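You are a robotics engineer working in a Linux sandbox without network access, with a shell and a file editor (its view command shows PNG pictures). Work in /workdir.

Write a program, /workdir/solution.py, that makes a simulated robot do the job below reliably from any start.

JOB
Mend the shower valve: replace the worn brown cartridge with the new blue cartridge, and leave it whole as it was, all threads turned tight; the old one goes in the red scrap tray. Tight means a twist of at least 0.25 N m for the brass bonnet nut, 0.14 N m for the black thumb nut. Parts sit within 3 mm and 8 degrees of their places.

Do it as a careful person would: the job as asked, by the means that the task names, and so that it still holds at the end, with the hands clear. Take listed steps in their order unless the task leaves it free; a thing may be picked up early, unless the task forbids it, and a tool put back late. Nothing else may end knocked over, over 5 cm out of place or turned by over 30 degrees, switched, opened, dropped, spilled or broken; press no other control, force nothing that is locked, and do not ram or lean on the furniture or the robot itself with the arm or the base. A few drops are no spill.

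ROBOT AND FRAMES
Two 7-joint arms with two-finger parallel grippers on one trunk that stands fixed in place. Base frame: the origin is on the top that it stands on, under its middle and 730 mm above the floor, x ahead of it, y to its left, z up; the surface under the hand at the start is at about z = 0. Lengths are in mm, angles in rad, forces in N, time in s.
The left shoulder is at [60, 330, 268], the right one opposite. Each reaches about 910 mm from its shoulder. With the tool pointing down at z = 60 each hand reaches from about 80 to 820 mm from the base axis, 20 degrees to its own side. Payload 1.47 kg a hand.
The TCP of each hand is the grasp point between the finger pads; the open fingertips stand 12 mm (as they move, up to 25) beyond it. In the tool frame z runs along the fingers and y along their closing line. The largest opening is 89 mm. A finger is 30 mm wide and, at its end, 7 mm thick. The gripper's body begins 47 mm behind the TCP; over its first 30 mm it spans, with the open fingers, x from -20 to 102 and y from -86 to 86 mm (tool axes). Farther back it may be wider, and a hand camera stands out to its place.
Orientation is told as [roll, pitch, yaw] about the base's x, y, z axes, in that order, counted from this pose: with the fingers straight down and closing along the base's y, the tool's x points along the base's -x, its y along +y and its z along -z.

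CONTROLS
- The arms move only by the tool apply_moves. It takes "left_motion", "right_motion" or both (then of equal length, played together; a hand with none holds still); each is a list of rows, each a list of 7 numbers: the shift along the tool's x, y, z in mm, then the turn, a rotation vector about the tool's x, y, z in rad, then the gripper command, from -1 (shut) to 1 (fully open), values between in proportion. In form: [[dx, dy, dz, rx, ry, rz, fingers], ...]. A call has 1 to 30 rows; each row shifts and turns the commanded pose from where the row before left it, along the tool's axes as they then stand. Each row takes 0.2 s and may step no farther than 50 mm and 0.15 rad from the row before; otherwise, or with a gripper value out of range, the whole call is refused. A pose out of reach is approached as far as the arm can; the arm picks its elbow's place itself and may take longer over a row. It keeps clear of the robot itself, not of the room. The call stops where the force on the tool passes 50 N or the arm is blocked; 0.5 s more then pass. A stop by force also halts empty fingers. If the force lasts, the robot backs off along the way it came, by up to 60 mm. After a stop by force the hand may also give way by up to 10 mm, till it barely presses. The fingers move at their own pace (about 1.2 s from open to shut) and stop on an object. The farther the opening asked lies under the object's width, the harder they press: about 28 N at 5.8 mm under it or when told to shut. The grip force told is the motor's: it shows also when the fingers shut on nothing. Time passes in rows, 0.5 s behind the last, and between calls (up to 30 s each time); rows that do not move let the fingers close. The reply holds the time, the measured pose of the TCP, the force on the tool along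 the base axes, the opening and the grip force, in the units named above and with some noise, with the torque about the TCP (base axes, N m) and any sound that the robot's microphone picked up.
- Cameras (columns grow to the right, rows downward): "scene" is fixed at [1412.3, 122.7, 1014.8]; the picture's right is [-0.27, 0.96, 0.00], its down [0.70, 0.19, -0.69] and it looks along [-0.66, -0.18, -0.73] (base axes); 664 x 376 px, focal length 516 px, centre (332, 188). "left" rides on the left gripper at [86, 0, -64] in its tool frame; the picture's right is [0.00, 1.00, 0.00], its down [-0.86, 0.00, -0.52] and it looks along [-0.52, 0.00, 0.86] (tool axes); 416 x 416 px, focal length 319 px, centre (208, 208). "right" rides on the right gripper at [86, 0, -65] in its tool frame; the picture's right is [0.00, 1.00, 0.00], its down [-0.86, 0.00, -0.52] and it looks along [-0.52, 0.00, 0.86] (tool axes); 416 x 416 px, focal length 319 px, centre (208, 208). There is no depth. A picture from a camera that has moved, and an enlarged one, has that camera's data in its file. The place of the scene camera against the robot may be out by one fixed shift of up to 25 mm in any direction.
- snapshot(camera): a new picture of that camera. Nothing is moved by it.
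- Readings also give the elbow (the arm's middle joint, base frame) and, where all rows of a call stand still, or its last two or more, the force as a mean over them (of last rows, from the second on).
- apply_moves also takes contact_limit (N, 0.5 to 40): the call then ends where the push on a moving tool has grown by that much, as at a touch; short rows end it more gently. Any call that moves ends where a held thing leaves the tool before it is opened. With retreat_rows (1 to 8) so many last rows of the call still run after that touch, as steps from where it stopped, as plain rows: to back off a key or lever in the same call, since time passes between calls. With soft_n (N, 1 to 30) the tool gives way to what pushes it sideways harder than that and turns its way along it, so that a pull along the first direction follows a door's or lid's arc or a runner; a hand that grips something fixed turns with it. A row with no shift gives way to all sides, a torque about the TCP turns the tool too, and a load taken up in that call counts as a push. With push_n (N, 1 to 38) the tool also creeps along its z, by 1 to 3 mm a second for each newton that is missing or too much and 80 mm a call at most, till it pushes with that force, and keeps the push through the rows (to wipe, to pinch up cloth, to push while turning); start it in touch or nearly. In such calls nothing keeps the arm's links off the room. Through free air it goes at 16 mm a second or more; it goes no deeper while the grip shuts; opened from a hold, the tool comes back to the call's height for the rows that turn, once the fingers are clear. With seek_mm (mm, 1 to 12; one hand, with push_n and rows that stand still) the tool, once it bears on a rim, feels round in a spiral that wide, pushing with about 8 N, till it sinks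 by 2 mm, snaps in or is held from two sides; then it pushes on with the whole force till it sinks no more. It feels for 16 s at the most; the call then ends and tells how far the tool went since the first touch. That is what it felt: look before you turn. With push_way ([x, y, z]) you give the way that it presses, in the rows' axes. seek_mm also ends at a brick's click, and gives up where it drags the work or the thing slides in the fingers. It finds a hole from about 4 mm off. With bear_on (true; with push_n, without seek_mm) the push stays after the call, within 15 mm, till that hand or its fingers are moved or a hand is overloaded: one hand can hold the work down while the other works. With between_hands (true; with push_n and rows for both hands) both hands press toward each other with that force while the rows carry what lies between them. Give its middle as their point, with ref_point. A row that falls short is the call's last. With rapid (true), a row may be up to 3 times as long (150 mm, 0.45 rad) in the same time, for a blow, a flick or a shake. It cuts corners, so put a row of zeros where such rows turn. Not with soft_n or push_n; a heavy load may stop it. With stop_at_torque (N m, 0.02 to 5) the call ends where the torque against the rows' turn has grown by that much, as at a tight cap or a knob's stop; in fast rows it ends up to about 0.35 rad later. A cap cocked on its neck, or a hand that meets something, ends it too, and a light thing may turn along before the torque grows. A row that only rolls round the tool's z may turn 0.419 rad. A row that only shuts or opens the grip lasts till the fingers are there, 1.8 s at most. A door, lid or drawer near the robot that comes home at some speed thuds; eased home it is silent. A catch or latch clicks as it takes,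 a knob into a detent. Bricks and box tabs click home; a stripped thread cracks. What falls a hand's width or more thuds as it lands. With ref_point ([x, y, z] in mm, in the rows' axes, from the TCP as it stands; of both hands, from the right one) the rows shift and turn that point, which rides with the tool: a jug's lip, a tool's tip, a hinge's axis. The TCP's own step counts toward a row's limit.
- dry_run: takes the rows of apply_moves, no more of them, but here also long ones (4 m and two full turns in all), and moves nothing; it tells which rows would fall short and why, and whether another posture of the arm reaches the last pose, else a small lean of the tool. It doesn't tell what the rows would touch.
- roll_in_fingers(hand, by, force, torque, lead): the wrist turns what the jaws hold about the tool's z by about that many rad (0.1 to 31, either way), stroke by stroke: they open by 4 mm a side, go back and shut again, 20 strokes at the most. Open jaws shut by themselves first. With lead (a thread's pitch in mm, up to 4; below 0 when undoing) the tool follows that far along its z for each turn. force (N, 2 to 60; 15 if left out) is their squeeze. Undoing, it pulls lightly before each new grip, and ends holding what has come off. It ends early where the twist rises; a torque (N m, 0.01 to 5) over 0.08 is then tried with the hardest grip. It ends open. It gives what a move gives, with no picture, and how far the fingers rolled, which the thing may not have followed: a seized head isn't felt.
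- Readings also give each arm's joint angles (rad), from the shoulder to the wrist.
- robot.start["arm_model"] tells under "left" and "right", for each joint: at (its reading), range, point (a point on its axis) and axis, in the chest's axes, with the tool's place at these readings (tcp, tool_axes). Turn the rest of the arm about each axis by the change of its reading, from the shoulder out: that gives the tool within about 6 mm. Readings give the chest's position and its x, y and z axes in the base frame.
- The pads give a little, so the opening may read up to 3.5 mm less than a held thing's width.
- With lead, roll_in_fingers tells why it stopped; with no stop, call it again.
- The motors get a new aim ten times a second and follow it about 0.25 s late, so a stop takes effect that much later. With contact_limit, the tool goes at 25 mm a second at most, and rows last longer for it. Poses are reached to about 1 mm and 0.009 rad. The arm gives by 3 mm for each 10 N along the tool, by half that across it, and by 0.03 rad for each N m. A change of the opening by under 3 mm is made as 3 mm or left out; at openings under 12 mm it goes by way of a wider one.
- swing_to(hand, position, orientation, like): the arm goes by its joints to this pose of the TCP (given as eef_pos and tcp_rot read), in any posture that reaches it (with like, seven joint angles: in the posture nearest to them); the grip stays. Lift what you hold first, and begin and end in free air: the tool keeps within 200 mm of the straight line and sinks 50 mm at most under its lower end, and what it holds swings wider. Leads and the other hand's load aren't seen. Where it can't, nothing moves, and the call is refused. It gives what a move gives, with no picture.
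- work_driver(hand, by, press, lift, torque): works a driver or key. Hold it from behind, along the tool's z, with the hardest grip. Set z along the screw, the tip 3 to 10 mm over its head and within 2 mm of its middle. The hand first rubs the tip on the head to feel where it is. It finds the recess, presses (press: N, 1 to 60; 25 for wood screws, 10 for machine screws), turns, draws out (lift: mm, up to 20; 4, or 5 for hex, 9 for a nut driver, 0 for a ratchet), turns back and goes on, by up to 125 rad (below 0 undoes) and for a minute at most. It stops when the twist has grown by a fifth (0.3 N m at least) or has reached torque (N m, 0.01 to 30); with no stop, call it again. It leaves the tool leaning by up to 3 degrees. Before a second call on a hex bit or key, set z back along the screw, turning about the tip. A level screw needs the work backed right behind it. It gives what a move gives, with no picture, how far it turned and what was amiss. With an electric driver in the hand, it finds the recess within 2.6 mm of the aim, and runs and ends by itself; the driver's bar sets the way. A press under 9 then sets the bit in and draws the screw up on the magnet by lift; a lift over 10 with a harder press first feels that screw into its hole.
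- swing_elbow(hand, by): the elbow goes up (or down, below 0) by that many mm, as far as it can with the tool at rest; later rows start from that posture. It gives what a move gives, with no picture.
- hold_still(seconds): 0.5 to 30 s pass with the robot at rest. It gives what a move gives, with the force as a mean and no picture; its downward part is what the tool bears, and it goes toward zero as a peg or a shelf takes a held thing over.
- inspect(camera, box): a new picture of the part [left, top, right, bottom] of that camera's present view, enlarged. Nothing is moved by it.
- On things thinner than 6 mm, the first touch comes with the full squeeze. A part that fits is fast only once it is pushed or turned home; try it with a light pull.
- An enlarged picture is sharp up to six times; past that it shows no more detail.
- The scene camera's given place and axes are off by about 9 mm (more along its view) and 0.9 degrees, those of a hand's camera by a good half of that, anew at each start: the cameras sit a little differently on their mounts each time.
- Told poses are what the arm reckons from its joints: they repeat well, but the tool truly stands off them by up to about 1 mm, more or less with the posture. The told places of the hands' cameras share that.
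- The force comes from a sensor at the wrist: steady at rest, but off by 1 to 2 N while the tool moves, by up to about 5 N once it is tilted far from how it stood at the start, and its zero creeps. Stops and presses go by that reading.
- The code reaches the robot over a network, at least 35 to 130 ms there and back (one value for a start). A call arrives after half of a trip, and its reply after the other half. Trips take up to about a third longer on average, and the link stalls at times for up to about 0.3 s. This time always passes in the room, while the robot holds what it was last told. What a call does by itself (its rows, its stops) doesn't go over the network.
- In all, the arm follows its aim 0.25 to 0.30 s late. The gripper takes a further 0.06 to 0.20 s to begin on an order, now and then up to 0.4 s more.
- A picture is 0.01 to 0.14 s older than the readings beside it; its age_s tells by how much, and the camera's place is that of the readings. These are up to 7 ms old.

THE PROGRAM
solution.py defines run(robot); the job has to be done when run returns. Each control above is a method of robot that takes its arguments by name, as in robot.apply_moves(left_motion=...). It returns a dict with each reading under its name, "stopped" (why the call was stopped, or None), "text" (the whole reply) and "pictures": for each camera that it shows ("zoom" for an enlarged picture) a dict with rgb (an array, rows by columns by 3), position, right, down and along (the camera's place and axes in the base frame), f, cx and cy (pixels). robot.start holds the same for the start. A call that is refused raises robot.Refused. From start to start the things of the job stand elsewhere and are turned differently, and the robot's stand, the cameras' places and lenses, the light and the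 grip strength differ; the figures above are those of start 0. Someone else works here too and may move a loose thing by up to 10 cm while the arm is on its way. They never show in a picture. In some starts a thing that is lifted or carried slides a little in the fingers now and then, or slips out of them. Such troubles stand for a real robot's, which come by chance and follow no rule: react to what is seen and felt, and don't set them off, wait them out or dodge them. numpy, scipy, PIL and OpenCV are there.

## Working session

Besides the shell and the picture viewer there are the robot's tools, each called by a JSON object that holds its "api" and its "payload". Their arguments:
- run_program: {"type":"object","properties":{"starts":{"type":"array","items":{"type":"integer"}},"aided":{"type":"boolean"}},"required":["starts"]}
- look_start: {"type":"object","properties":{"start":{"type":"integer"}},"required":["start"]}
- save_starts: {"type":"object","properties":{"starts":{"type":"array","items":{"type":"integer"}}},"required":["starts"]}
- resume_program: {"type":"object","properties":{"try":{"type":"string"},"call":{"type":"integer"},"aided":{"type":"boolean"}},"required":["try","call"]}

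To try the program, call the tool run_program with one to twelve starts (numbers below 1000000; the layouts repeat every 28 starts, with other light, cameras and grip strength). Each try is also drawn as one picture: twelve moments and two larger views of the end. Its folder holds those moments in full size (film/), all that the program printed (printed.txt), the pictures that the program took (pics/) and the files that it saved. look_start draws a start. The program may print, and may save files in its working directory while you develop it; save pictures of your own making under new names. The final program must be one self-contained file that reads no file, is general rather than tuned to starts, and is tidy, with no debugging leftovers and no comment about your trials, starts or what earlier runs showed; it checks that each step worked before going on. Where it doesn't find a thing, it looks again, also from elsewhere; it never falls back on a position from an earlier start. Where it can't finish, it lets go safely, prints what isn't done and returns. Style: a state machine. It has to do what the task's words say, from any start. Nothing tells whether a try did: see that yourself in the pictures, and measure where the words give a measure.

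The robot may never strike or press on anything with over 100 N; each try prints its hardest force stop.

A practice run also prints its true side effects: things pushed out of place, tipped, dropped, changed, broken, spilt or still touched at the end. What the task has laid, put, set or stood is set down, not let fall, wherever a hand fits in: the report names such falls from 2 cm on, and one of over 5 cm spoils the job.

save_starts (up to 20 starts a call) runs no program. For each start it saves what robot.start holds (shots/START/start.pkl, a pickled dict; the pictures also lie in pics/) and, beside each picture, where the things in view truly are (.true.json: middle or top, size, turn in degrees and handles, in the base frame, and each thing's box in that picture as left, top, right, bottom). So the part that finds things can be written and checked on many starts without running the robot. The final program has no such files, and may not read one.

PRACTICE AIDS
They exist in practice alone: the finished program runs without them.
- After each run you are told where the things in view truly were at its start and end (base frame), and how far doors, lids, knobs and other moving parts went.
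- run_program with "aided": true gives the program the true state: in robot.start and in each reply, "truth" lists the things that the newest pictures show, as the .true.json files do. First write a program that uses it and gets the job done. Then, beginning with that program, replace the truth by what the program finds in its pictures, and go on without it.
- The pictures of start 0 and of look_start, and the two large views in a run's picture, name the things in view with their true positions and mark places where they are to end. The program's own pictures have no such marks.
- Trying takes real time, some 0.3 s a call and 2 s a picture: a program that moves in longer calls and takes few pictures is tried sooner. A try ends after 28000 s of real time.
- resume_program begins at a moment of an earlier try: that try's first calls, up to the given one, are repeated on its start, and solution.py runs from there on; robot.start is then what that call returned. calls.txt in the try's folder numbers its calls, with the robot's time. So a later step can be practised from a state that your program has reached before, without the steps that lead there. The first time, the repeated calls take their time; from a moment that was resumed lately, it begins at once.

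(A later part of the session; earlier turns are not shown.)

```bash
cd /workdir && cat src/60_look.py
```

```text
# ---------------------------------------------------------------- moving about and finding things

class Scout:
    """The working arm as it moves clear of the things and finds them with its camera."""

    MOST_TWIST = 1.0                    # of the upper arm about itself

    def __init__(self, robot, bench):
        self.arm, self.bench = Arm(robot, "right"), bench
        self.eye = Eye(robot.start["pictures"]["right"], self.arm.pose)
        self.front = 0.0                # the bearing from the valve away from the leaflet
        self.load = None                # the part in the fingers, and its pose in the tool

    # ---- moving

    def is_free(self, tool):
        gap = max(self.arm.gap, self.arm.opening)
        if self.load and self.bench.over_floor((tool * self.load[1])(self.load[0].skin)).min() < 15:
            return False
        return self.bench.room(tool, gap, self.load) > 18 and self.bench.headroom(tool, gap) > 12

    def drawn_in(self, tool):
        """The pose, brought toward the shoulder if it lies too far out."""
        inward = -heading(self.arm.azimuth(tool.p))
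        nearer = (tool.shifted(inward * distance) for distance in range(0, 150, 10))
        return next(filter(self.arm.reaches, nearer), tool)

    def route(self, goal):
        """Up, across and down to the goal, no higher than is needed to pass clear of everything."""
        start, roll = self.arm.aim, self.arm.roll_to(goal)
        for height in np.arange(min(start.p[2], goal.p[2]), 440, 15):
            up, over = [self.drawn_in(end.raised_to(height)) if height > end.p[2] else end for end in (start, goal)]
            path = line(up, over, 25 if self.load else 45, roll)
            if all(map(self.is_free, [up] + path[::-1])):
                break
        if up is not start:
            path = line(start, up, 25) + [up] + path
        if over is not goal:
            path = path + [over] + line(over, goal, 25)
        return path

    def straighten(self):
        """Brings the elbow back to the top, lest it wander so far aside that it meets the leaflet."""
        arm = self.arm
        azimuth = arm.azimuth(arm.aim.p)
        rest = Pose(flat(arm.shoulder) + 460 * heading(azimuth) + 390 * Z, hand_axes(azimuth))
        arm.fly(self.route(rest))
        arm.swing_to(rest, like=[azimuth, 0.0, 0.0, 1.6, 0.0, 1.6, 0.0])

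    def travel(self, goal):
        if abs(self.arm.joints[2]) > self.MOST_TWIST and not self.load:
            self.straighten()
        self.arm.fly(self.route(goal))

    # ---- taking pictures

    def view(self, point=None, half=None, past_load=True):
        """A picture from where the hand is, enlarged to show `half` mm round the point."""
        arm, eye, box = self.arm, self.eye, None
        if half is not None:
            local = (arm.pose * eye.mount).local(point)
            size = max(35.0, half * eye.f / local[2])
            if size < 0.85 * eye.centre.min():
                middle = np.clip(eye.centre + eye.f * local[:2] / local[2], size, 2 * eye.centre - size)
                box = [int(round(edge)) for edge in (*(middle - size), *(middle + size))]
        load = (self.load[0].shape, arm.pose * self.load[1]) if self.load and past_load else None
        return View(arm.picture(box), eye, arm.pose, arm.gap, load)

    def viewpoint(self, point, distance, side, size):
        """A tool pose with the camera that far from the point and a clear sight of it, or None."""
        sight = vec(-np.sin(9 * DEGREE), 0, np.cos(9 * DEGREE)) if self.load else self.eye.mount.axis
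        outward = heading(self.arm.azimuth(point) - np.pi / 2)
        ways = [(turn, lean) for turn in wrap(around(12)) for lean in np.arange(0, 61, 15) * DEGREE]
        for turn, lean in sorted(ways, key=lambda way: abs(way[0]) + 2.5 * way[1]):
            R = rot(outward * lean) @ hand_axes(side + turn)
            tool = Pose(point - R @ (self.eye.mount.p + distance * sight), R)
            camera = tool(self.eye.mount.p)
            if (self.arm.reaches(tool, 15) and camera[2] - point[2] > 0.55 * distance and self.is_free(tool)
                    and self.bench.in_sight(camera, point, size)):
                return tool
        return None

    def go_to_see(self, point, distance, side=None, size=30.0):
        tool = self.viewpoint(point, distance, self.front if side is None else side, size)
        if tool is None:
            raise Setback("there is no place to look from")
        self.travel(tool)

    def look(self, point, distance, half=None, side=None, size=30.0):
        self.go_to_see(point, distance, side, size)
        return self.view(point, half)

    def overview(self, point, height, roll):
        """A picture from high over the point, with the camera turned so far from outward."""
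        azimuth, shoulder = self.arm.azimuth(point), flat(self.arm.shoulder)
        place = shoulder + heading(azimuth) * np.clip(norm(flat(point) - shoulder), 360, 650)
        self.travel(self.drawn_in(Pose(place + Z * height, hand_axes(azimuth + roll))))
        return self.view()

    # ---- the first look round

    def spot_valve(self, view):
        """The whole valve's pose, or None: dark nuts on a colourless plate with wood all round it."""
        rims = rectangle(1, 1, 0)
        frame = np.vstack([np.linspace(a, b, 5, endpoint=False) for a, b in rims])
        on_plate, off_plate = frame * (72, 45, 0) + 121 * Z, frame * (92, 67, 0) + 121 * Z
        nuts, knob = vec((60, 7, 135), (-60, 7, 135), (60, -7, 135), (-60, -7, 135)), frame * (10, 10, 0) + 172 * Z
        starts = []
        for pixel, area in view.blobs("dark"):
            point = view.at_height(pixel, 133)
            if 100 < area / view.scale(point) ** 2 < 1100 and norm(point - self.arm.shoulder) < 850:
                starts += [Pose(flat(point) + 60 * heading(yaw), rot(Z * yaw)) for yaw in around(36)]

        def likeness(pose):
            return sum(view.sample(view.colour(name), view.pixel(pose(points))).mean() * weight
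                       for name, points, weight in (("grey", on_plate, 1), ("grey", off_plate, -1),
                                                    ("dark", nuts, 0.7), ("white", knob, 0.3)))

        pose, agreed = best_fit(self.bench.face, sorted(starts, key=likeness, reverse=True)[:8], [view],
                                SLIDE_AND_TURN, 8, 0.6)
        return pose if agreed > 0.35 and likeness(pose) > 1 else None

    def learn_wood(self, views):
        ring = self.bench.valve.pose([r * heading(a) + Z * BOARD_TOP for r in (140, 180) for a in around(30)])
        colours = np.vstack([view.sample(view.rgb, view.pixel(ring[view.shows(ring)])) for view in views])
        warmth = np.log((colours[:, 0] + 6) / (colours[:, 2] + 6))
        wood = colours[(warmth > 0.35) & (warmth < 0.9)]
        if len(wood) > 10:
            self.eye.wood = np.median(wood, axis=0)
        for view in views:
            view.kept.clear()

    def spot_board(self, valve, views):
        """The board's pose. It lies square to the valve, one way round or the other."""
        starts = (valve.shifted(shift) * Pose((0, 0, 0), rot(Z * turn))
                  for shift in shifts(100, 25) for turn in (0, np.pi))
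        pose, agreed = best_fit(BOARD, starts, views[1:], SLIDE, 14, 0.33)
        if agreed < 0.2:
            raise Setback("the board is not to be made out")
        return pose

    def spot_leaflet(self, board, views):
        """The leaflet stands behind the valve and leans away from it."""
        bench, leaflet = self.bench, self.bench.leaflet
        paint = Paintwork(leaflet, bench.valve.place, views, [(bench.assembly(), bench.valve.pose)])
        starts = [board * Pose((0, 0, 0), rot(Z * yaw)) * Pose((0, away, 5), rot(X * 60 * DEGREE))
                  for yaw in (-0.5, -0.25, 0, 0.25, 0.5) for away in (90, 130, 170, 210, 260)]
        likeliest = sorted(starts, key=paint.score, reverse=True)[:4]
        stood = (paint.climb(start, SLIDE_AND_TURN, 20) for start in likeliest)
        guesses = (guess for pose in stood for guess in (pose, paint.climb(pose, WAYS, 20)))
        pose, agreed = best_fit(SHEET, guesses, views, WAYS, 25, 0.7)
        if agreed < 0.3:
            raise Setback("the leaflet is not to be seen")
        leaflet.pose = pose

    def survey(self, attempt):
        """Finds the valve, the board and the leaflet, and learns how the camera truly sits."""
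        bench, arm, face = self.bench, self.arm, self.bench.face
        self.eye.mount = self.eye.told_mount
        stands = [(400, 37), (540, 30), (440, 55), (400, 0), (400, -40)]
        for radius, angle in stands[attempt % len(stands):] + stands[:attempt % len(stands)]:
            views = [self.overview(arm.shoulder + radius * heading(angle * DEGREE), 400, 135 * DEGREE)]
            pose = self.spot_valve(views[0])
            if pose is not None:
                break
        else:
            raise Setback("the valve is not to be seen")
        views += [self.overview(pose.p, 370, roll * DEGREE) for roll in (135, 45, -45, -135)]
        pose = fit_mount(face, pose, views, self.eye, 16)
        if agreement(face, pose, views) < 0.4:
            raise Setback("what looked like the valve is not")
        bench.put_valve(pose)
        self.learn_wood(views)
        board = self.spot_board(pose, views)
        pose = Pose(pose.p, board.R)
        bench.put_valve(pose)
        self.spot_leaflet(board, views)
        self.front = bearing(-pose.R[:, 1])
        near = [self.look(pose((0, 0, 130)), distance, None, self.front + turn * DEGREE, 60)
                for turn, distance in ((0, 175), (90, 190), (180, 175))]
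        bench.put_valve(fit_mount(face, pose, views + near, self.eye, 3))
        if agreement(face, bench.valve.pose, near) < 0.45:
            raise Setback("the pictures of the valve disagree")
        bench.board.pose = board
        self.search_tray(pose.p, views)
        self.search(bench.new, pose.p, views)
        bench.map_bare_wood(views)

    # ---- finding things

    def surroundings(self, first, views=None):
        """Places with four pictures from high over each, beginning with the place given."""
        if views:
            yield first, views
        for centre in [first] + [self.bench.valve.pose((x, -50, 0)) for x in (0, 280, -280)]:
            yield centre, [self.overview(centre, 340, roll * DEGREE) for roll in (135, 45, -45, -135)]

    def fit_tray(self, point, views):
        tray = self.bench.tray
        paint = Paintwork(tray, point, views)
        starts = [Pose(flat(point) + Z * BOARD_TOP, rot(Z * yaw)) for yaw in around(8)[:4]]
        pose = max((paint.climb(start, SLIDE_AND_TURN, 8) for start in starts), key=paint.score)
        pose = fit(TRAY, pose, views, SLIDE_AND_TURN, 4)
        if paint.share(pose) < 0.2 or agreement(TRAY, pose, views) < 0.3:
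            return False
        tray.pose = pose
        return True

    def search_tray(self, last, views=None):
        for _, views in self.surroundings(last, views):
            patches = [(view.at_height(pixel, 30), area, view) for view in views for pixel, area in view.blobs("red")]
            sizes = [(area / view.scale(point) ** 2, point) for point, area, view in patches
                     if norm(point - self.bench.valve.place) < 600]
            for size, point in sorted(sizes, key=lambda item: -item[0])[:4]:
                if size > 2000 and self.fit_tray(point, views):
                    return
        raise Setback("the tray is not to be seen")

    def locate_tray(self):
        """Finds the tray anew. Gives the picture that shows it."""
        tray = self.bench.tray
        for _ in range(2):
            view = self.look(tray.place, 360, 130, size=90)
            if self.fit_tray(tray.place, [view]):
                return view
            self.search_tray(tray.place)
        raise Setback("the tray is not to be made out")

    def tray_is_under_hand(self):
        tray = self.bench.tray
        return Paintwork(tray, tray.place, [self.view()]).share(tray.pose) > 0.35

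    def tray_is_filled(self):
        """Whether something of the cartridge's size hides the red inside of the tray."""
        view, tray = self.locate_tray(), self.bench.tray
        inside = (view.silhouette(slab(58, 43, 29, 30), tray.pose) > 0) & ~view.behind_hand
        return (view.colour("red")[inside] < 0.5).sum() / view.scale(tray.place) ** 2 > 700

    def examine(self, part, point, reach):
        """Looks closely at a place from three sides. Gives the part's pose if it is there."""
        radius, views = part.shape.radius, []
        first = np.sign(self.arm.roll_of(self.arm.aim)) or 1
        for roll in (first * 110 * DEGREE, 0, -first * 110 * DEGREE):
            tool = self.viewpoint(point, 175 + radius, self.arm.azimuth(point) + roll, radius)
            if tool is not None:
                self.travel(tool)
                views.append(self.view(point, radius + reach + 5))
        return Guesser(self.bench, part, views).recognise(point, reach) if len(views) > 1 else None

    def search(self, part, last, views=None):
        part.pose, ruled_out = None, []
        for centre, views in self.surroundings(last, views):
            places = Guesser(self.bench, part, views).places(centre, 390)
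            for place in [p for p in places if sum(norm(p - other) < 15 for other in ruled_out) < 2][:3]:
                part.pose = self.examine(part, place, 10 + part.shape.radius / 2)
                if part.pose is not None:
                    return
                ruled_out.append(place)
        raise Setback("it is not to be seen")

    def confirm(self, part):
        """Looks at the part where it is thought to be. Tells whether it is there."""
        shape, pose, radius = part.shape, part.pose, part.shape.radius
        view = self.look(part.place, 175 + radius, 18 + radius, size=radius)
        ways = SLIDE if part.round else SLIDE_AND_TURN
        paint = Paintwork(part, part.place, [view], self.bench.painted(part.paints[0][0], [part]))
        pose, agreed = best_fit(shape, [pose, paint.climb(pose, ways, 3)], [view], ways, 3)
        if agreed < 0.45 or paint.share(pose) < -0.2:
            return False
        part.pose = pose
        return True

    def locate(self, part, last):
        """Finds the part: where it was left, next to that, or anywhere on the bench."""
        if part.pose is not None:
            last = part.place
            if part.pose.tilt < 0.02 and self.confirm(part):
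                return
            part.pose = self.examine(part, last, 15 + part.shape.radius / 2)
        if part.pose is None:
            self.search(part, last)

    def locate_valve(self, side=None):
        """Finds the valve anew. Gives the picture that shows it."""
        bench, shape = self.bench, self.bench.assembly()
        for turn in (0, 60 * DEGREE, -60 * DEGREE):
            pose = bench.valve.pose
            view = self.look(pose((0, 0, 115)), 225, 100, (self.front if side is None else side) + turn, 70)
            pose, agreed = best_fit(shape, [pose], [view], SLIDE_AND_TURN, 5)
            if agreed > 0.4:
                bench.put_valve(pose)
                return view
            wide = self.look(bench.valve.place, 380, None, size=120)
            starts = map(bench.valve.pose.shifted, shifts(105, 15))
            pose, agreed = best_fit(shape, starts, [wide], SLIDE_AND_TURN, 10, 0.55)
            if agreed > 0.35:
                bench.put_valve(pose)
        raise Setback("the valve is not to be made out")
```

```bash
cd /workdir && cat src/70_hand.py
```

```text
# ---------------------------------------------------------------- handling parts

class Hold:
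    """A way to take a part: the tool's pose, the width it shuts on and how far it opens for it."""

    def __init__(self, tool, width, opening, cost):
        self.tool, self.width, self.opening, self.cost = tool, width, opening, cost


class Fitter(Scout):
    """The working arm as it takes, carries, turns and presses parts."""

    PUSH, STROKE = 37.0, 4.0

    def __init__(self, robot, bench):
        super().__init__(robot, bench)
        self.failed = []                # tool poses that have led to setbacks

    def setbacks_at(self, tool):
        return sum(norm(tool.p - other.p) < 25 and norm(rotvec(tool.R.T @ other.R)) < 0.2 for other in self.failed)

    def dislike(self, tool):
        """The cost of a tool pose for its lean, for its camera's side and for past setbacks."""
        lean, side = attitude(tool)
        overrolled = abs(self.arm.roll_of(tool)) > self.arm.SURE_ROLL
        return norm(lean) + 0.3 * abs(wrap(side - self.front)) + overrolled + self.setbacks_at(tool)

    def forearm_room(self, tool):
        return self.bench.among_things(self.arm.forearm(tool), enough=90.0).min() - self.arm.FOREARM_RADIUS

    # ---- choosing holds and places

    def rate(self, part, tool, width, margin=1.5):
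        """The hold with the tool at this pose, or None if the hand cannot be there."""
        arm, bench = self.arm, self.bench
        shut = part.pose.local(tool(hand_points(width + 3)[0]))
        if (not all(arm.reaches(tool.shifted(rise * Z), roll=arm.MOST_ROLL) for rise in (0, 60))
                or bench.headroom(tool, width) < 1 or self.forearm_room(tool) < 5
                or part.shape.distance(shut).min() < 0.5 or PALM.distance(tool.local(part.pose(part.skin))).min() < 5):
            return None
        for opening in (width + 15, width + 7):
            room, hover = bench.room(tool, opening, but=[part]), self.backed_off(part, tool, opening)
            way_in = line(hover.shifted(60 * Z), hover, 20) + line(hover, tool, 10)
            if room > margin and all(bench.room(pose, opening, but=[part]) > margin for pose in way_in):
                cost = self.dislike(tool) + 4 / np.clip(room, 1, 15) + (opening < width + 10)
                return Hold(tool, width, opening, cost)
        return None

    def holds_along(self, part):
        """Holds with the tool along the part's axis, as it has to be held on the valve."""
        if part.pose.tilt > (40 if part.round else 60) * DEGREE:
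            return []
        turn = swing(Z, part.pose.axis)
        sides = self.front + around(12) if part.round else bearing(part.pose.R[:, 1]) + around(12)
        holds = [self.rate(part, Pose(part.pose((0, 0, part.grip)), turn @ hand_axes(side)), part.width)
                 for side in sides]
        return sorted(filter(None, holds), key=lambda hold: hold.cost)

    def pinches(self, part):
        """Tool poses that pinch the part by a waist or by its end faces, with widths and costs."""
        axis = part.pose.axis
        sides = self.front + around(12) if abs(axis[2]) > 0.6 else bearing(axis) + around(4)
        for side, lean in product(sides, np.arange(-60, 61, 10) * DEGREE + 5 * DEGREE):
            R = hand_axes(side, lean)
            along = R[:, 1] @ axis
            if abs(along) < 0.8:
                R, waists = swing(R[:, 1], R[:, 1] - along * axis) @ R, part.waists
            else:
                R, waists = swing(R[:, 1], along * axis) @ R, [(part.height / 2, round(part.height))]
            for (height, width), aside, depth in product(waists, (0, -6, 6, -11, 11), (13, 8, 4)):
                tool = Pose(part.pose((0, 0, height)) - R @ (aside, 0, finger_reach(width) - depth), R)
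                if 10 <= width < 70 and self.bench.headroom(tool, width) > 1:
                    yield tool, width, self.dislike(tool) + abs(aside) / 25 + 3 / depth

    def backed_off(self, part, tool, opening):
        """The tool drawn back along its axis till the fingers are clear of the part."""
        tips = fingers(round(opening)).corners * (1, 0, 1)
        for distance in range(10, 130, 5):
            back = tool.shifted(-distance * tool.axis)
            if back.local(part.pose(part.skin))[:, 2].min() > tips[:, 2].max() + 8 or distance >= 70:
                return back

    def can_approach(self, part, hold):
        return self.arm.could_follow(self.route(self.backed_off(part, hold.tool, hold.opening)) + [hold.tool])

    def first_hold(self, part, holds):
        return next((hold for hold in holds[:8] if self.can_approach(part, hold)), None)

    def free_spots(self, part):
        """Bare spots on the board that leave room round the part, the handiest first."""
        bench = self.bench
        points = bench.board.pose(bench.GRID[::4, ::4].reshape(-1, 3))
        size = np.ptp(part.shape.corners[:, :2], axis=0).min() / 2
        room = bench.among_things(points + 10 * Z, [part], size + 60) - size
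        away = np.linalg.norm(points - flat(self.arm.shoulder), axis=1)
        good = (bench.bare_round(points) > size + 8) & (room > 12) & (290 < away) & (away < 690)
        forward = np.maximum(-bench.board.pose.local(points)[:, 1], 0)      # toward the table's edge
        cost = (np.linalg.norm(points - flat(bench.valve.place), axis=1) + 3 * np.maximum(45 - room, 0)
                + (0.8 * forward + 2 * np.maximum(50 + size - bench.from_board_edge(points), 0)) * part.round)
        for loose in set(bench.known([part])) & {bench.tray, bench.new}:
            cost += np.maximum(220 - np.linalg.norm(points - flat(loose.place), axis=1), 0)
        return points[good][np.argsort(cost[good])]

    def stances(self, part, grip, width):
        """Ways to rest a part so held on its foot, else on its side, else on its head, the best first.

        Each is a cost, that tilt at rest, and the tool's pose with the part over the origin.
        """
        level, stances = hand_axes(0), []
        axis = level @ grip.axis
        hinge, tilt = unit(np.cross(axis, Z)), angle_between(axis, Z)
        points, spare = map(np.concatenate, zip(hand_points(width), hand_points(width + 15)))
        for rest, slack in ((0, part.steady), (np.pi / 2, 8 * DEGREE), (np.pi, part.steady)):
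            for share in (0, 0.5, 1) if abs(tilt - rest) > slack else (0,):
                tool = Pose((0, 0, 0), rot(hinge * (tilt - rest - np.sign(tilt - rest) * share * slack)) @ level)
                held = tool * grip
                bottom = held(part.shape.corners)[:, 2].min()
                fall = max(0.0, bottom + 1 - (tool(points)[:, 2] - spare).min())
                if tool.axis[2] < -0.45 and fall < 15 * part.steady:
                    cost = 3 * rest + 0.5 * share + 0.2 * fall + norm(attitude(tool)[0])
                    stances.append((cost, rest, tool.shifted(Z * (fall - bottom) - flat(held(part.shape.middle)))))
        return sorted(stances, key=lambda stance: stance[0])

    def can_take_again(self, part, pose, rest):
        """Whether the hand could take the part up from this pose, to fit it or to turn it farther."""
        if rest == 0:
            tools = [Pose(pose.p + Z * part.grip, hand_axes(self.arm.azimuth(pose.p)))]
        else:
            turns = [hand_axes(bearing(way * pose.axis), lean * DEGREE) for way, lean in ((1, -35), (-1, 55))]
            tools = [Pose(pose((0, 0, part.waists[0][0])) - 20 * R[:, 2], R) for R in turns]
        return any(self.arm.reaches(tool) and self.arm.reaches(tool.shifted(100 * Z))
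                   and (rest == 0 or self.has_room(part, tool, part.width, 15)) for tool in tools)

    def has_room(self, part, tool, width, margin, grip=None):
        load = None if grip is None else (part, grip)
        return (all(self.bench.room(tool.shifted(rise * Z), width + 15, load, [part]) > margin for rise in (0, 40, 80))
                and self.forearm_room(tool) > 5)

    def place_for(self, part, grip, width):
        """The tool pose that sets the part down on the board, upright if that can be, or None."""
        arm, spots = self.arm, self.free_spots(part)[:200]
        for _, rest, stance in self.stances(part, grip, width)[:4]:
            turned = [Pose((0, 0, 0), rot(Z * side)) * stance for side in self.front + around(12)]
            options = [(self.dislike(tool) + 0.02 * rank, tool.shifted(spot))
                       for tool in turned for rank, spot in enumerate(spots)]
            tools = [tool for _, tool in sorted(options, key=lambda option: option[0])]
            fitting = (tool for margin, tool in product((20, 8), tools)
                       if self.bench.bare_round((tool * grip)(part.shape.corners)).min() > margin / 2
                       and arm.reaches(tool) and arm.reaches(tool.shifted(80 * Z))
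                       and all(norm(tool.p - other.p) > 40 for other in self.failed)
                       and self.has_room(part, tool, width, margin, grip)
                       and self.can_take_again(part, tool * grip, rest))
            for tool in islice(fitting, 6):
                if tool.axis[2] < -0.95 or arm.could_follow(self.route(tool.shifted(60 * Z)) + [tool]):
                    return tool
        return None

    def plan_turn(self, part):
        """A hold on the part and a place for it that leave it nearer to upright, or None."""
        plans = []
        for tool, width, cost in self.pinches(part):
            stances = self.stances(part, tool.inverse() * part.pose, width)
            plans += [(cost + stance[0], tool, width) for stance in stances[:1]]
        plans.sort(key=lambda plan: plan[0])
        for margin in (1.5, -3.0):
            tried = []
            for _, tool, width in plans:
                fresh = len(tried) < 12 and all(norm(rotvec(tool.R.T @ other.R)) > 0.1 for other in tried)
                hold = fresh and self.rate(part, tool, width, margin)
                if hold:
                    tried.append(tool)
                    place = self.can_approach(part, hold) and self.place_for(part, tool.inverse() * part.pose, width)
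                    if place:
                        return hold, place
        return None

    def ways_into_tray(self):
        """Tool poses that stand the held cartridge aslant in the tray, each with its cost."""
        (part, grip), tray = self.load, self.bench.tray.pose
        for yaw, slope in product(around(36), (26, 32, 38, 42, 45, 48, 52, 60, 75)):
            R = hand_axes(bearing(tray.R[:, 0]) + yaw, (90 - slope) * DEGREE)
            turned = Pose((0, 0, 0), swing(R @ grip.axis, -R[:, 2]) @ R)
            offset = -flat(turned(grip.p)) - Z * (turned * grip)(part.shape.corners)[:, 2].min()
            for foot in (vec(x, y, TRAY_FLOOR) for x in range(-42, 43, 7) for y in range(-24, 25, 8)):
                over_rim = (np.abs(foot - part.height * heading(yaw))[:2] - (55, 40)).max()
                tool = turned.shifted(tray(foot) + offset)
                if over_rim < 10 and self.arm.reaches(tool, 3):
                    yield slope + 1.5 * max(over_rim + 8, 0) + abs(foot[1]) / 4 + 25 * self.setbacks_at(tool), tool

    def place_in_tray(self):
        """The tool pose that lays the held cartridge in the tray, as flat as the arm can."""
        bench = self.bench
        tools = [tool for _, tool in sorted(self.ways_into_tray(), key=lambda way: way[0])]
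        for margin in (20, 10, 3):
            clear = (tool for tool in tools
                     if self.forearm_room(tool) > margin and self.arm.reaches(tool.shifted(40 * Z), 3)
                     and bench.headroom(tool, 25) > 12 and bench.room(tool.shifted(8 * Z), 25, self.load) > 4
                     and all(bench.room(tool.shifted(rise * Z), 25, self.load, [bench.tray]) > margin
                             for rise in (0, 50)))
            for tool in islice(clear, 6):
                if self.arm.could_follow(self.route(tool.shifted(35 * Z)) + [tool]):
                    return tool
        raise Setback("the hand cannot get at the tray")

    # ---- taking and letting go

    def grasp(self, part, hold):
        arm = self.arm
        self.failed.append(hold.tool)
        arm.set_fingers(hold.opening)
        self.travel(self.backed_off(part, hold.tool, hold.opening))
        if not arm.feel(hold.tool) and norm(arm.pose.p - hold.tool.p) > 3:
            raise Setback("the fingers touched something on the way in")
        self.shut_on(hold.width)
        self.failed.pop()
        arm.held_width = hold.width
        self.take_up(part)

    def shut_on(self, width):
        arm = self.arm
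        arm.set_fingers(0)
        gap = arm.gap
        if not width - 4 < gap < width + 3:
            arm.set_fingers(max(width, gap) + 8)
            raise Setback(f"the fingers shut to {gap:.0f} mm, not on it")
        arm.relax()

    def take_up(self, part):
        grip = self.arm.pose.inverse() * part.pose
        self.load = part, grip.shifted(-Y * grip(part.shape.middle)[1])

    def lift(self):
        """Draws the held part straight up till it is free, against friction if need be."""
        arm, (part, grip) = self.arm, self.load
        foot = (arm.pose * grip).p
        on_guide = norm(flat(foot - self.bench.seat_of(part).p)) < 8
        top = arm.pose.p[2] + max(12.0, part.mouth + 4 - foot[2] if on_guide else 0.0)
        seated, part.seated, part.pose = part.seated, False, None
        while arm.pose.p[2] < top - 1.5 and not arm.feel(arm.aim.raised_to(top), 5):
            for step in count():
                arm.lean_on(-2.5)
                if step > 1 and arm.force[2] > -2.5:
                    break
                if arm.force[2] < -44 or arm.pose.p[2] > top + 4:
                    self.lower_again()
                    part.seated = seated
                    raise Setback("it does not come free")

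    def lower_again(self):
        while self.arm.force[2] < -3:
            self.arm.lean_on(2.5)
        self.let_go()

    def let_go(self):
        arm, (part, grip) = self.arm, self.load
        arm.relax()
        part.pose, self.load = arm.pose * grip, None
        arm.set_fingers(arm.gap + 15)
        self.draw_back(part)

    def draw_back(self, part):
        self.arm.aim = self.arm.pose
        self.arm.play(line(self.arm.aim, self.backed_off(part, self.arm.aim, self.arm.gap), 12))

    def touch_down(self, tool, clearance=25.0):
        """Lowers the held part till it touches what is under it."""
        self.failed.append(tool)
        self.travel(tool.shifted(clearance * Z))
        if self.arm.feel(tool.shifted(-16 * Z), 3):
            raise Setback("there is nothing under it where it was to stand")
        if self.arm.pose.p[2] > tool.p[2] + 11 or "blocked" in self.arm.text:
            raise Setback("it touched something before it was down")
        self.failed.pop()

    def set_down(self, tool):
        self.touch_down(tool)
        self.let_go()

    def measure_grip(self):
        """Sees how the part lies in the fingers. Tells whether it could be made out."""
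        (part, grip), tool = self.load, self.arm.pose
        shape, pose = part.shape, tool * grip
        view = self.view(pose(shape.middle), shape.radius + 12, past_load=False)
        in_jaws = np.array([[*tool.R[:, 0], 0, 0, 0], [*tool.axis, 0, 0, 0], [0, 0, 0, *tool.R[:, 1]],
                            [0, 0, 0, *tool.axis]])
        slides = sorted(product((0, -4, 4), (0, 4, 8, 12, 16, -4), (0, -0.15, 0.15)), key=lambda s: norm(s * vec(1, 1, 25)))
        starts = (pose.nudged(vec(*slide, 0) @ in_jaws, grip.local((0, 0, 15))) for slide in slides)
        pose, agreed = best_fit(shape, starts, [view], in_jaws, 3, 0.62)
        pose, agreed = best_fit(shape, [pose], [view], WAYS, 1)
        if agreed > 0.45:
            self.load = part, tool.inverse() * pose
        return agreed > 0.45

    def check_grip(self):
        if not self.measure_grip():
            raise Setback("it is not to be made out in the fingers")

    # ---- work on the valve

    def poise_over(self, part, seat, rise):
        """Puts the open fingers squarely round a part that is so far up its thread."""
        arm = self.arm
        arm.set_fingers(part.width + 8)
        arm.fly(line(arm.aim, Pose(seat.p + Z * (rise + part.grip), hand_axes(attitude(arm.aim)[1]))))

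    def stroke_and_pull(self, part):
        """One undoing stroke and a light pull in the same grip. Tells whether the part has come off."""
        arm = self.arm
        arm.fly(line(arm.aim, arm.aim, roll=arm.joints[6] - self.STROKE / 2))
        self.shut_on(part.width)
        arm.play(line(arm.aim, arm.aim.shifted(Z * part.thread.advance(self.STROKE)), roll=self.STROKE),
                 stop_at_torque=0.4)
        arm.relax()
        for _ in range(3):
            arm.lean_on(-1.5)
            if arm.force[2] < -5:
                arm.relax()
                return False
        return True

    def unscrew(self, part):
        """Rolls the part nearly to the end of its thread, and takes it off by single strokes."""
        arm, thread, seat, rolled = self.arm, part.thread, self.bench.seat_of(part), 0.0
        self.load = None
        for _ in range(8):
            left = thread.angle - rolled
            if left > self.STROKE:
                rolled += arm.roll_in_fingers(by=-min(left - 2, 31), force=45, lead=-thread.pitch)
                off = "come off" in arm.text
            else:
                off = self.stroke_and_pull(part)
            if off:
                arm.opening, arm.held_width = 0, part.width
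                self.load = part, Pose((0, 0, part.grip), rot(X * np.pi))
                return
            self.poise_over(part, seat, min(thread.advance(rolled), thread.travel) - 1)
        raise Setback("it does not come off its thread")

    def aim_at_guide(self, part):
        """The seat of the held part, as a close picture of its guide shows it."""
        valve = self.bench.valve.pose
        if not part.round:
            return valve * Pose(part.seat)
        top = valve(part.seat * (1, 1, 0) + Z * part.mouth)
        shape = part.guide + CARTRIDGE.at(0, 0, CARTRIDGE_SEAT) if part is self.bench.bonnet else part.guide
        pose, agreed = best_fit(shape, [valve], [self.view(top, part.guide.radius + 5)], SLIDE, 1.5)
        return (pose if agreed > 0.35 else valve) * Pose(part.seat)

    def tool_at(self, seat):
        """The tool pose that puts the held part upright with its foot at the seat."""
        part, grip = self.load
        R = hand_axes(self.front)
        R = swing(R @ grip.axis, Z) @ R
        turn = 0.0 if part.round else wrap(2 * (bearing(seat.R[:, 0]) - bearing(R @ grip.R[:, 0]))) / 2
        tools = [Pose(seat.p - turned @ grip.p, turned) for turned in (rot(Z * turn) @ R, rot(Z * (turn + np.pi)) @ R)]
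        return next(filter(self.arm.reaches, tools), tools[0])

    def slip_over(self, seat):
        """Lowers the held part onto its guide till it meets its seat, thread or seal."""
        arm, (part, grip) = self.arm, self.load
        tool = self.tool_at(seat)
        stem = CARTRIDGE_SEAT + 95 if part in (self.bench.plate, self.bench.bonnet) else 0
        self.travel(tool.shifted(Z * (max(part.mouth, stem) + 7 - seat.p[2])))
        for shift in [0 * X] + [r * heading(a) for r, n in ((0, 1), (1.0, 4), (1.9, 6)) for a in around(n) + r]:
            arm.fly(line(arm.aim, tool.shifted(shift + Z * (arm.aim.p[2] - tool.p[2]))))
            arm.feel(tool.shifted(shift - 2 * Z), 3)
            self.press(part.mouth - 4, 7 if part.thread else 20)
            if (arm.pose * grip).p[2] < part.mouth - 2:
                return
            arm.relax()
            arm.play([arm.aim.shifted(5 * Z)])
        raise Setback("it does not find its way on")

    def press(self, height, force):
        """Pushes the held part down till its foot is at that height or the push is that hard."""
        arm, grip = self.arm, self.load[1]
        for _ in range(70):
            if arm.force[2] > force or (arm.pose * grip).p[2] < height:
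                break
            arm.lean_on(2.5)

    def press_on_top(self, part):
        """Pushes a seated part home with the tips of the shut fingers."""
        arm, top = self.arm, self.bench.seat_of(part)((0, 0, part.height + finger_reach(0)))
        self.travel(Pose(top + 22 * Z, hand_axes(self.front)))
        arm.set_fingers(0)
        if arm.feel(arm.aim.shifted(-27 * Z), 3):
            raise Setback("it is not where it was put")
        for _ in range(40):
            if arm.force[2] > self.PUSH:
                break
            arm.lean_on(2.5)
        arm.relax()
        arm.fly([arm.aim.shifted(25 * Z)])

    def screw_on(self, seat):
        """Turns the part that has just been put on its thread till a second try finds it tight."""
        arm, (part, grip) = self.arm, self.load
        thread, rolled, tight = part.thread, 0.0, False
        arm.relax()
        part.pose, self.load = arm.pose * grip, None
        for _ in range(9):
            self.poise_over(part, seat, max(thread.travel - thread.advance(rolled), 0))
            more = arm.roll_in_fingers(by=31, force=20, lead=thread.pitch, torque=thread.twist)
            was_tight, tight, rolled = tight, "rose to the torque" in arm.text, rolled + more
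            if tight and was_tight and more < 1:
                return self.draw_back(part)
        raise Setback("it does not get tight")
```

```bash
cd /workdir && cat src/80_job.py; cat tools/build.sh; cat tools/dev.py
```

```text
# ---------------------------------------------------------------- the job

class Job:
    """The state machine. Each state is a method that does its work and gives the next state."""

    MOST_SETBACKS, MOST_TURNS = 9, 12   # for any one step

    def __init__(self, robot):
        self.robot = robot
        self.bench = bench = Bench()
        self.fitter = Fitter(robot, bench)
        self.steps = ([(part, self.park) for part in (bench.knob, *bench.nuts, bench.plate, bench.bonnet)]
                      + [(bench.old, self.scrap)]
                      + [(part, self.fit_on) for part in (bench.new, bench.bonnet, bench.plate, *bench.nuts, bench.knob)])
        self.setbacks = self.turns = 0
        self.lost_at = None

    @property
    def part(self):
        return self.steps[0][0]

    def run(self):
        state = self.clear_left_arm
        while state is not None:
            try:
                state = state()
            except (Setback, self.robot.Refused) as setback:
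                state = self.note(setback, state)

    def note(self, setback, state):
        print(f"{state.__name__}, {self.part.name if self.steps else 'valve'}: {setback}")
        fitter = self.fitter
        if isinstance(setback, Dropped):
            part = fitter.load[0]
            part.pose, part.seated, fitter.load = None, False, None
            self.lost_at = fitter.arm.pose.p
        if state == self.give_up:
            return self.finish
        if state == self.finish:
            return None
        self.setbacks += 1
        return self.give_up if self.setbacks > self.MOST_SETBACKS else self.back_off

    # ---- states

    def clear_left_arm(self):
        arm = Arm(self.robot, "left")
        raised = arm.pose.raised_to(420)
        aside = Pose(flat(arm.shoulder) + (240, 190, 420), raised.R)
        arm.play(line(arm.aim, raised, 25) + [raised] + line(raised, aside))
        self.fitter.arm.fly(line(self.fitter.arm.aim, self.fitter.drawn_in(self.fitter.arm.aim.raised_to(380))))
        self.fitter.straighten()
        return self.choose

    def choose(self):
        if self.bench.bare is None:
            return self.survey
        if not self.steps:
            return self.finish
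        if self.fitter.load:
            return self.steps[0][1]
        return self.take_off if self.part.seated else self.pick_up

    def survey(self):
        self.fitter.survey(self.setbacks)
        self.setbacks = 0
        return self.choose

    def take_off(self):
        fitter, part = self.fitter, self.part
        fitter.locate_valve()
        hold = fitter.first_hold(part, fitter.holds_along(part))
        if hold is None:
            raise Setback("the hand cannot get at it")
        fitter.grasp(part, hold)
        if part.thread:
            fitter.unscrew(part)
        fitter.lift()
        return self.choose

    def pick_up(self):
        fitter, part = self.fitter, self.part
        if part is self.bench.old and part.pose is None and fitter.tray_is_filled():
            return self.next_step
        fitter.locate(part, self.lost_at)
        hold = fitter.first_hold(part, fitter.holds_along(part))
        if hold is None:
            return self.turn_upright
        fitter.grasp(part, hold)
        fitter.lift()
        return self.choose

    def turn_upright(self):
        """Stands a fallen or ill-placed part on the board, by way of its side if need be."""
        fitter, part = self.fitter, self.part
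        self.turns += 1
        if self.turns > self.MOST_TURNS:
            raise Setback("it does not stay upright")
        plan = fitter.plan_turn(part)
        if plan is None:
            raise Setback("the hand cannot get at it")
        hold, place = plan
        fitter.grasp(part, hold)
        fitter.lift()
        fitter.set_down(place)
        return self.pick_up

    def put_aside(self):
        fitter = self.fitter
        if self.setbacks:
            fitter.measure_grip()
        (part, grip), width = fitter.load, round(fitter.arm.gap)
        place = fitter.place_for(part, grip, width)
        if place is None:
            raise Setback("there is no room to set it down")
        fitter.set_down(place)
        part.pose = place * grip
        return self.choose

    def park(self):
        self.put_aside()
        return self.next_step

    def scrap(self):
        fitter = self.fitter
        fitter.locate_tray()
        fitter.check_grip()
        fitter.touch_down(fitter.place_in_tray(), 35)
        if not fitter.tray_is_under_hand():
            raise Setback("the tray is no longer there")
        fitter.let_go()
        return self.check_tray

    def check_tray(self):
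        self.part.pose, self.lost_at = None, self.bench.tray.place
        if not self.fitter.tray_is_filled():
            raise Setback("it is not in the tray")
        return self.next_step

    def fit_on(self):
        fitter, part = self.fitter, self.part
        fitter.go_to_see(self.bench.valve.pose((0, 0, 115)), 225, size=70)
        fitter.check_grip()
        fitter.locate_valve()
        seat = fitter.aim_at_guide(part)
        fitter.slip_over(seat)
        part.seated = True
        if part.thread:
            fitter.screw_on(seat)
        elif part is self.bench.knob:
            fitter.press(seat.p[2] + 2, 24)
            fitter.let_go()
            fitter.press_on_top(part)
        else:
            fitter.press(seat.p[2] - 8, fitter.PUSH)
            fitter.let_go()
        return self.check_seat

    def check_seat(self):
        part = self.part
        self.bench.put_valve(self.bench.valve.pose)
        view = self.fitter.locate_valve()
        seat = self.bench.seat_of(part)
        shape = STEM if part is self.bench.new else part.shape
        pose, agreed = best_fit(shape, [seat.shifted(rise * Z) for rise in (0, 4, 8, 14)], [view], RISE, 3, 0.6)
        if agreed < 0.3 or abs(pose.p[2] - seat.p[2]) > 2.6:
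            raise Setback("it does not sit in its place")
        return self.next_step

    def next_step(self):
        self.steps.pop(0)
        self.setbacks = self.turns = 0
        self.fitter.failed.clear()
        return self.choose

    def back_off(self):
        fitter, arm = self.fitter, self.fitter.arm
        arm.relax()
        if fitter.load:
            fitter.lift()
            return self.put_aside if self.setbacks % 2 == 0 else self.choose
        arm.set_fingers(min(arm.gap + 8, WIDE_OPEN))
        arm.feel(arm.aim.shifted(-40 * arm.aim.axis), 6)
        plate = self.bench.plate
        hard_to_get = self.setbacks > 1 and not self.part.seated and self.steps[0][1] == self.park
        return self.postpone if hard_to_get and plate.seated else self.choose

    def postpone(self):
        """Leaves a fallen part till the plate is off, when there is more to see and more room."""
        self.steps.insert(self.steps.index((self.bench.plate, self.park)) + 1, self.steps[0])
        return self.next_step

    def give_up(self):
        if self.fitter.load:
            self.fitter.lift()
            self.put_aside()
        return self.finish

    def finish(self):
        for part, state in self.steps:
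            print(f"Not done: {state.__name__.replace('_', ' ')}, {part.name}")
        arm = self.fitter.arm
        if not self.fitter.load:
            arm.play(line(arm.aim, self.fitter.drawn_in(arm.aim.raised_to(330)), 25))
        return None


def run(robot):
    Job(robot).run()
#!/bin/bash
# build.sh [dev] [extra python]
cd /workdir
if [ "$1" = dev ]; then cat src/*.py tools/hook.py > solution.py; echo "$2" >> solution.py; else cat src/*.py > solution.py; fi
python -c "exec(compile(open('solution.py').read(),'solution.py','exec'))" && wc -l solution.py
import glob,pickle,sys,time
_src=''.join(open(f).read() for f in sorted(glob.glob('/workdir/src/*.py')))
open('/tmp/sol_dev.py','w').write(_src)
exec(compile(_src,'/tmp/sol_dev.py','exec'))
np.set_printoptions(precision=2,suppress=True,linewidth=200)
class _E: pass
def load(run,i,eye=None):
    d=glob.glob(f'/workdir/runs/{run}')[0]
    q=pickle.load(open(f'{d}/v{i:03d}.pkl','rb')); q['rgb']=cv2.imread(f'{d}/v{i:03d}.png')[:,:,::-1]
    if eye is None:
        eye=Eye.__new__(Eye); eye.mount=Pose(*q['mount']); eye.wood=q['wood']; eye.f=319; eye.centre=vec(208,208)
    b=Bench()
    for t,p in zip([b.board,b.valve,b.leaflet,b.tray,*b.parts],q['poses']): t.pose=p and Pose(*p)
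    for p,s in zip(b.parts,q['seated']): p.seated=s
    tool=Pose(*q['tool']); ld=q['load'] and (b.parts[q['load'][0]],Pose(*q['load'][1]))
    v=View(q,eye,tool,q['gap'],(ld[0].shape,tool*ld[1]) if ld and q['past'] else None)
    v.bench=b; v.truth=q['truth']; v.held=ld; v.front=q['front']; v.idx=i
    return v
class _Arm(Arm):
    def __init__(s,v): s.shoulder=vec(60,-330,268); s.aim=s.pose=v.tool; s.gap=s.opening=v.gap; s.joints=[0]*7
    def could_follow(s,p): return True
def fitter(v):
    f=Fitter.__new__(Fitter); f.arm=_Arm(v); f.bench=v.bench; f.eye=v.eye; f.front=v.front; f.load=v.held; f.failed=[]; f.spots=[]; return f
def fmt(x): return f'P{x.p} tilt{np.degrees(x.tilt):.1f}@{np.degrees(bearing(x.axis)):.0f} yaw{np.degrees(bearing(x.R[:,0])):.1f}' if x is not None else 'None'
def bgr(view): return np.ascontiguousarray(view.rgb[:,:,::-1]).clip(0,255).astype(np.uint8)
def draw(view,items,k=1,hand=False):
    im=cv2.resize(bgr(view),None,fx=k,fy=k,interpolation=cv2.INTER_CUBIC)
    if hand:
        c,_=cv2.findContours(cv2.resize(view.silhouette(fingers(view.gap),view.tool),None,fx=k,fy=k),cv2.RETR_LIST,cv2.CHAIN_APPROX_NONE); cv2.drawContours(im,c,-1,(0,0,255),1)
    for sh,po in items:
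        _,px,_=view.edges_of(sh,po)
        for u in px[::2]: cv2.circle(im,tuple(int(round(16*((x+.5)*k-.5))) for x in u),12,(0,255,0),-1,cv2.LINE_AA,4)
    return im
def crop(view,items,P,half,size=400):
    c=view.pixel(P); r=half*view.scale(P); k=size/(2*r)
    M=np.array([[k,0,size/2-k*c[0]],[0,k,size/2-k*c[1]]])
    im=cv2.warpAffine(bgr(view),M,(size,size),flags=cv2.INTER_CUBIC)
    for sh,po in items:
        _,px,_=view.edges_of(sh,po)
        for u in px[::max(1,int(2.5/k))]: cv2.circle(im,tuple(int(round(16*x)) for x in M@[*u,1]),14,(0,255,0),-1,cv2.LINE_AA,4)
    return im
def sheet(ims,cols,f='/workdir/out/b.png'):
    ims=list(ims)
    while len(ims)%cols: ims.append(np.zeros_like(ims[0]))
    cv2.imwrite(f,np.vstack([np.hstack(ims[i:i+cols]) for i in range(0,len(ims),cols)]))
```

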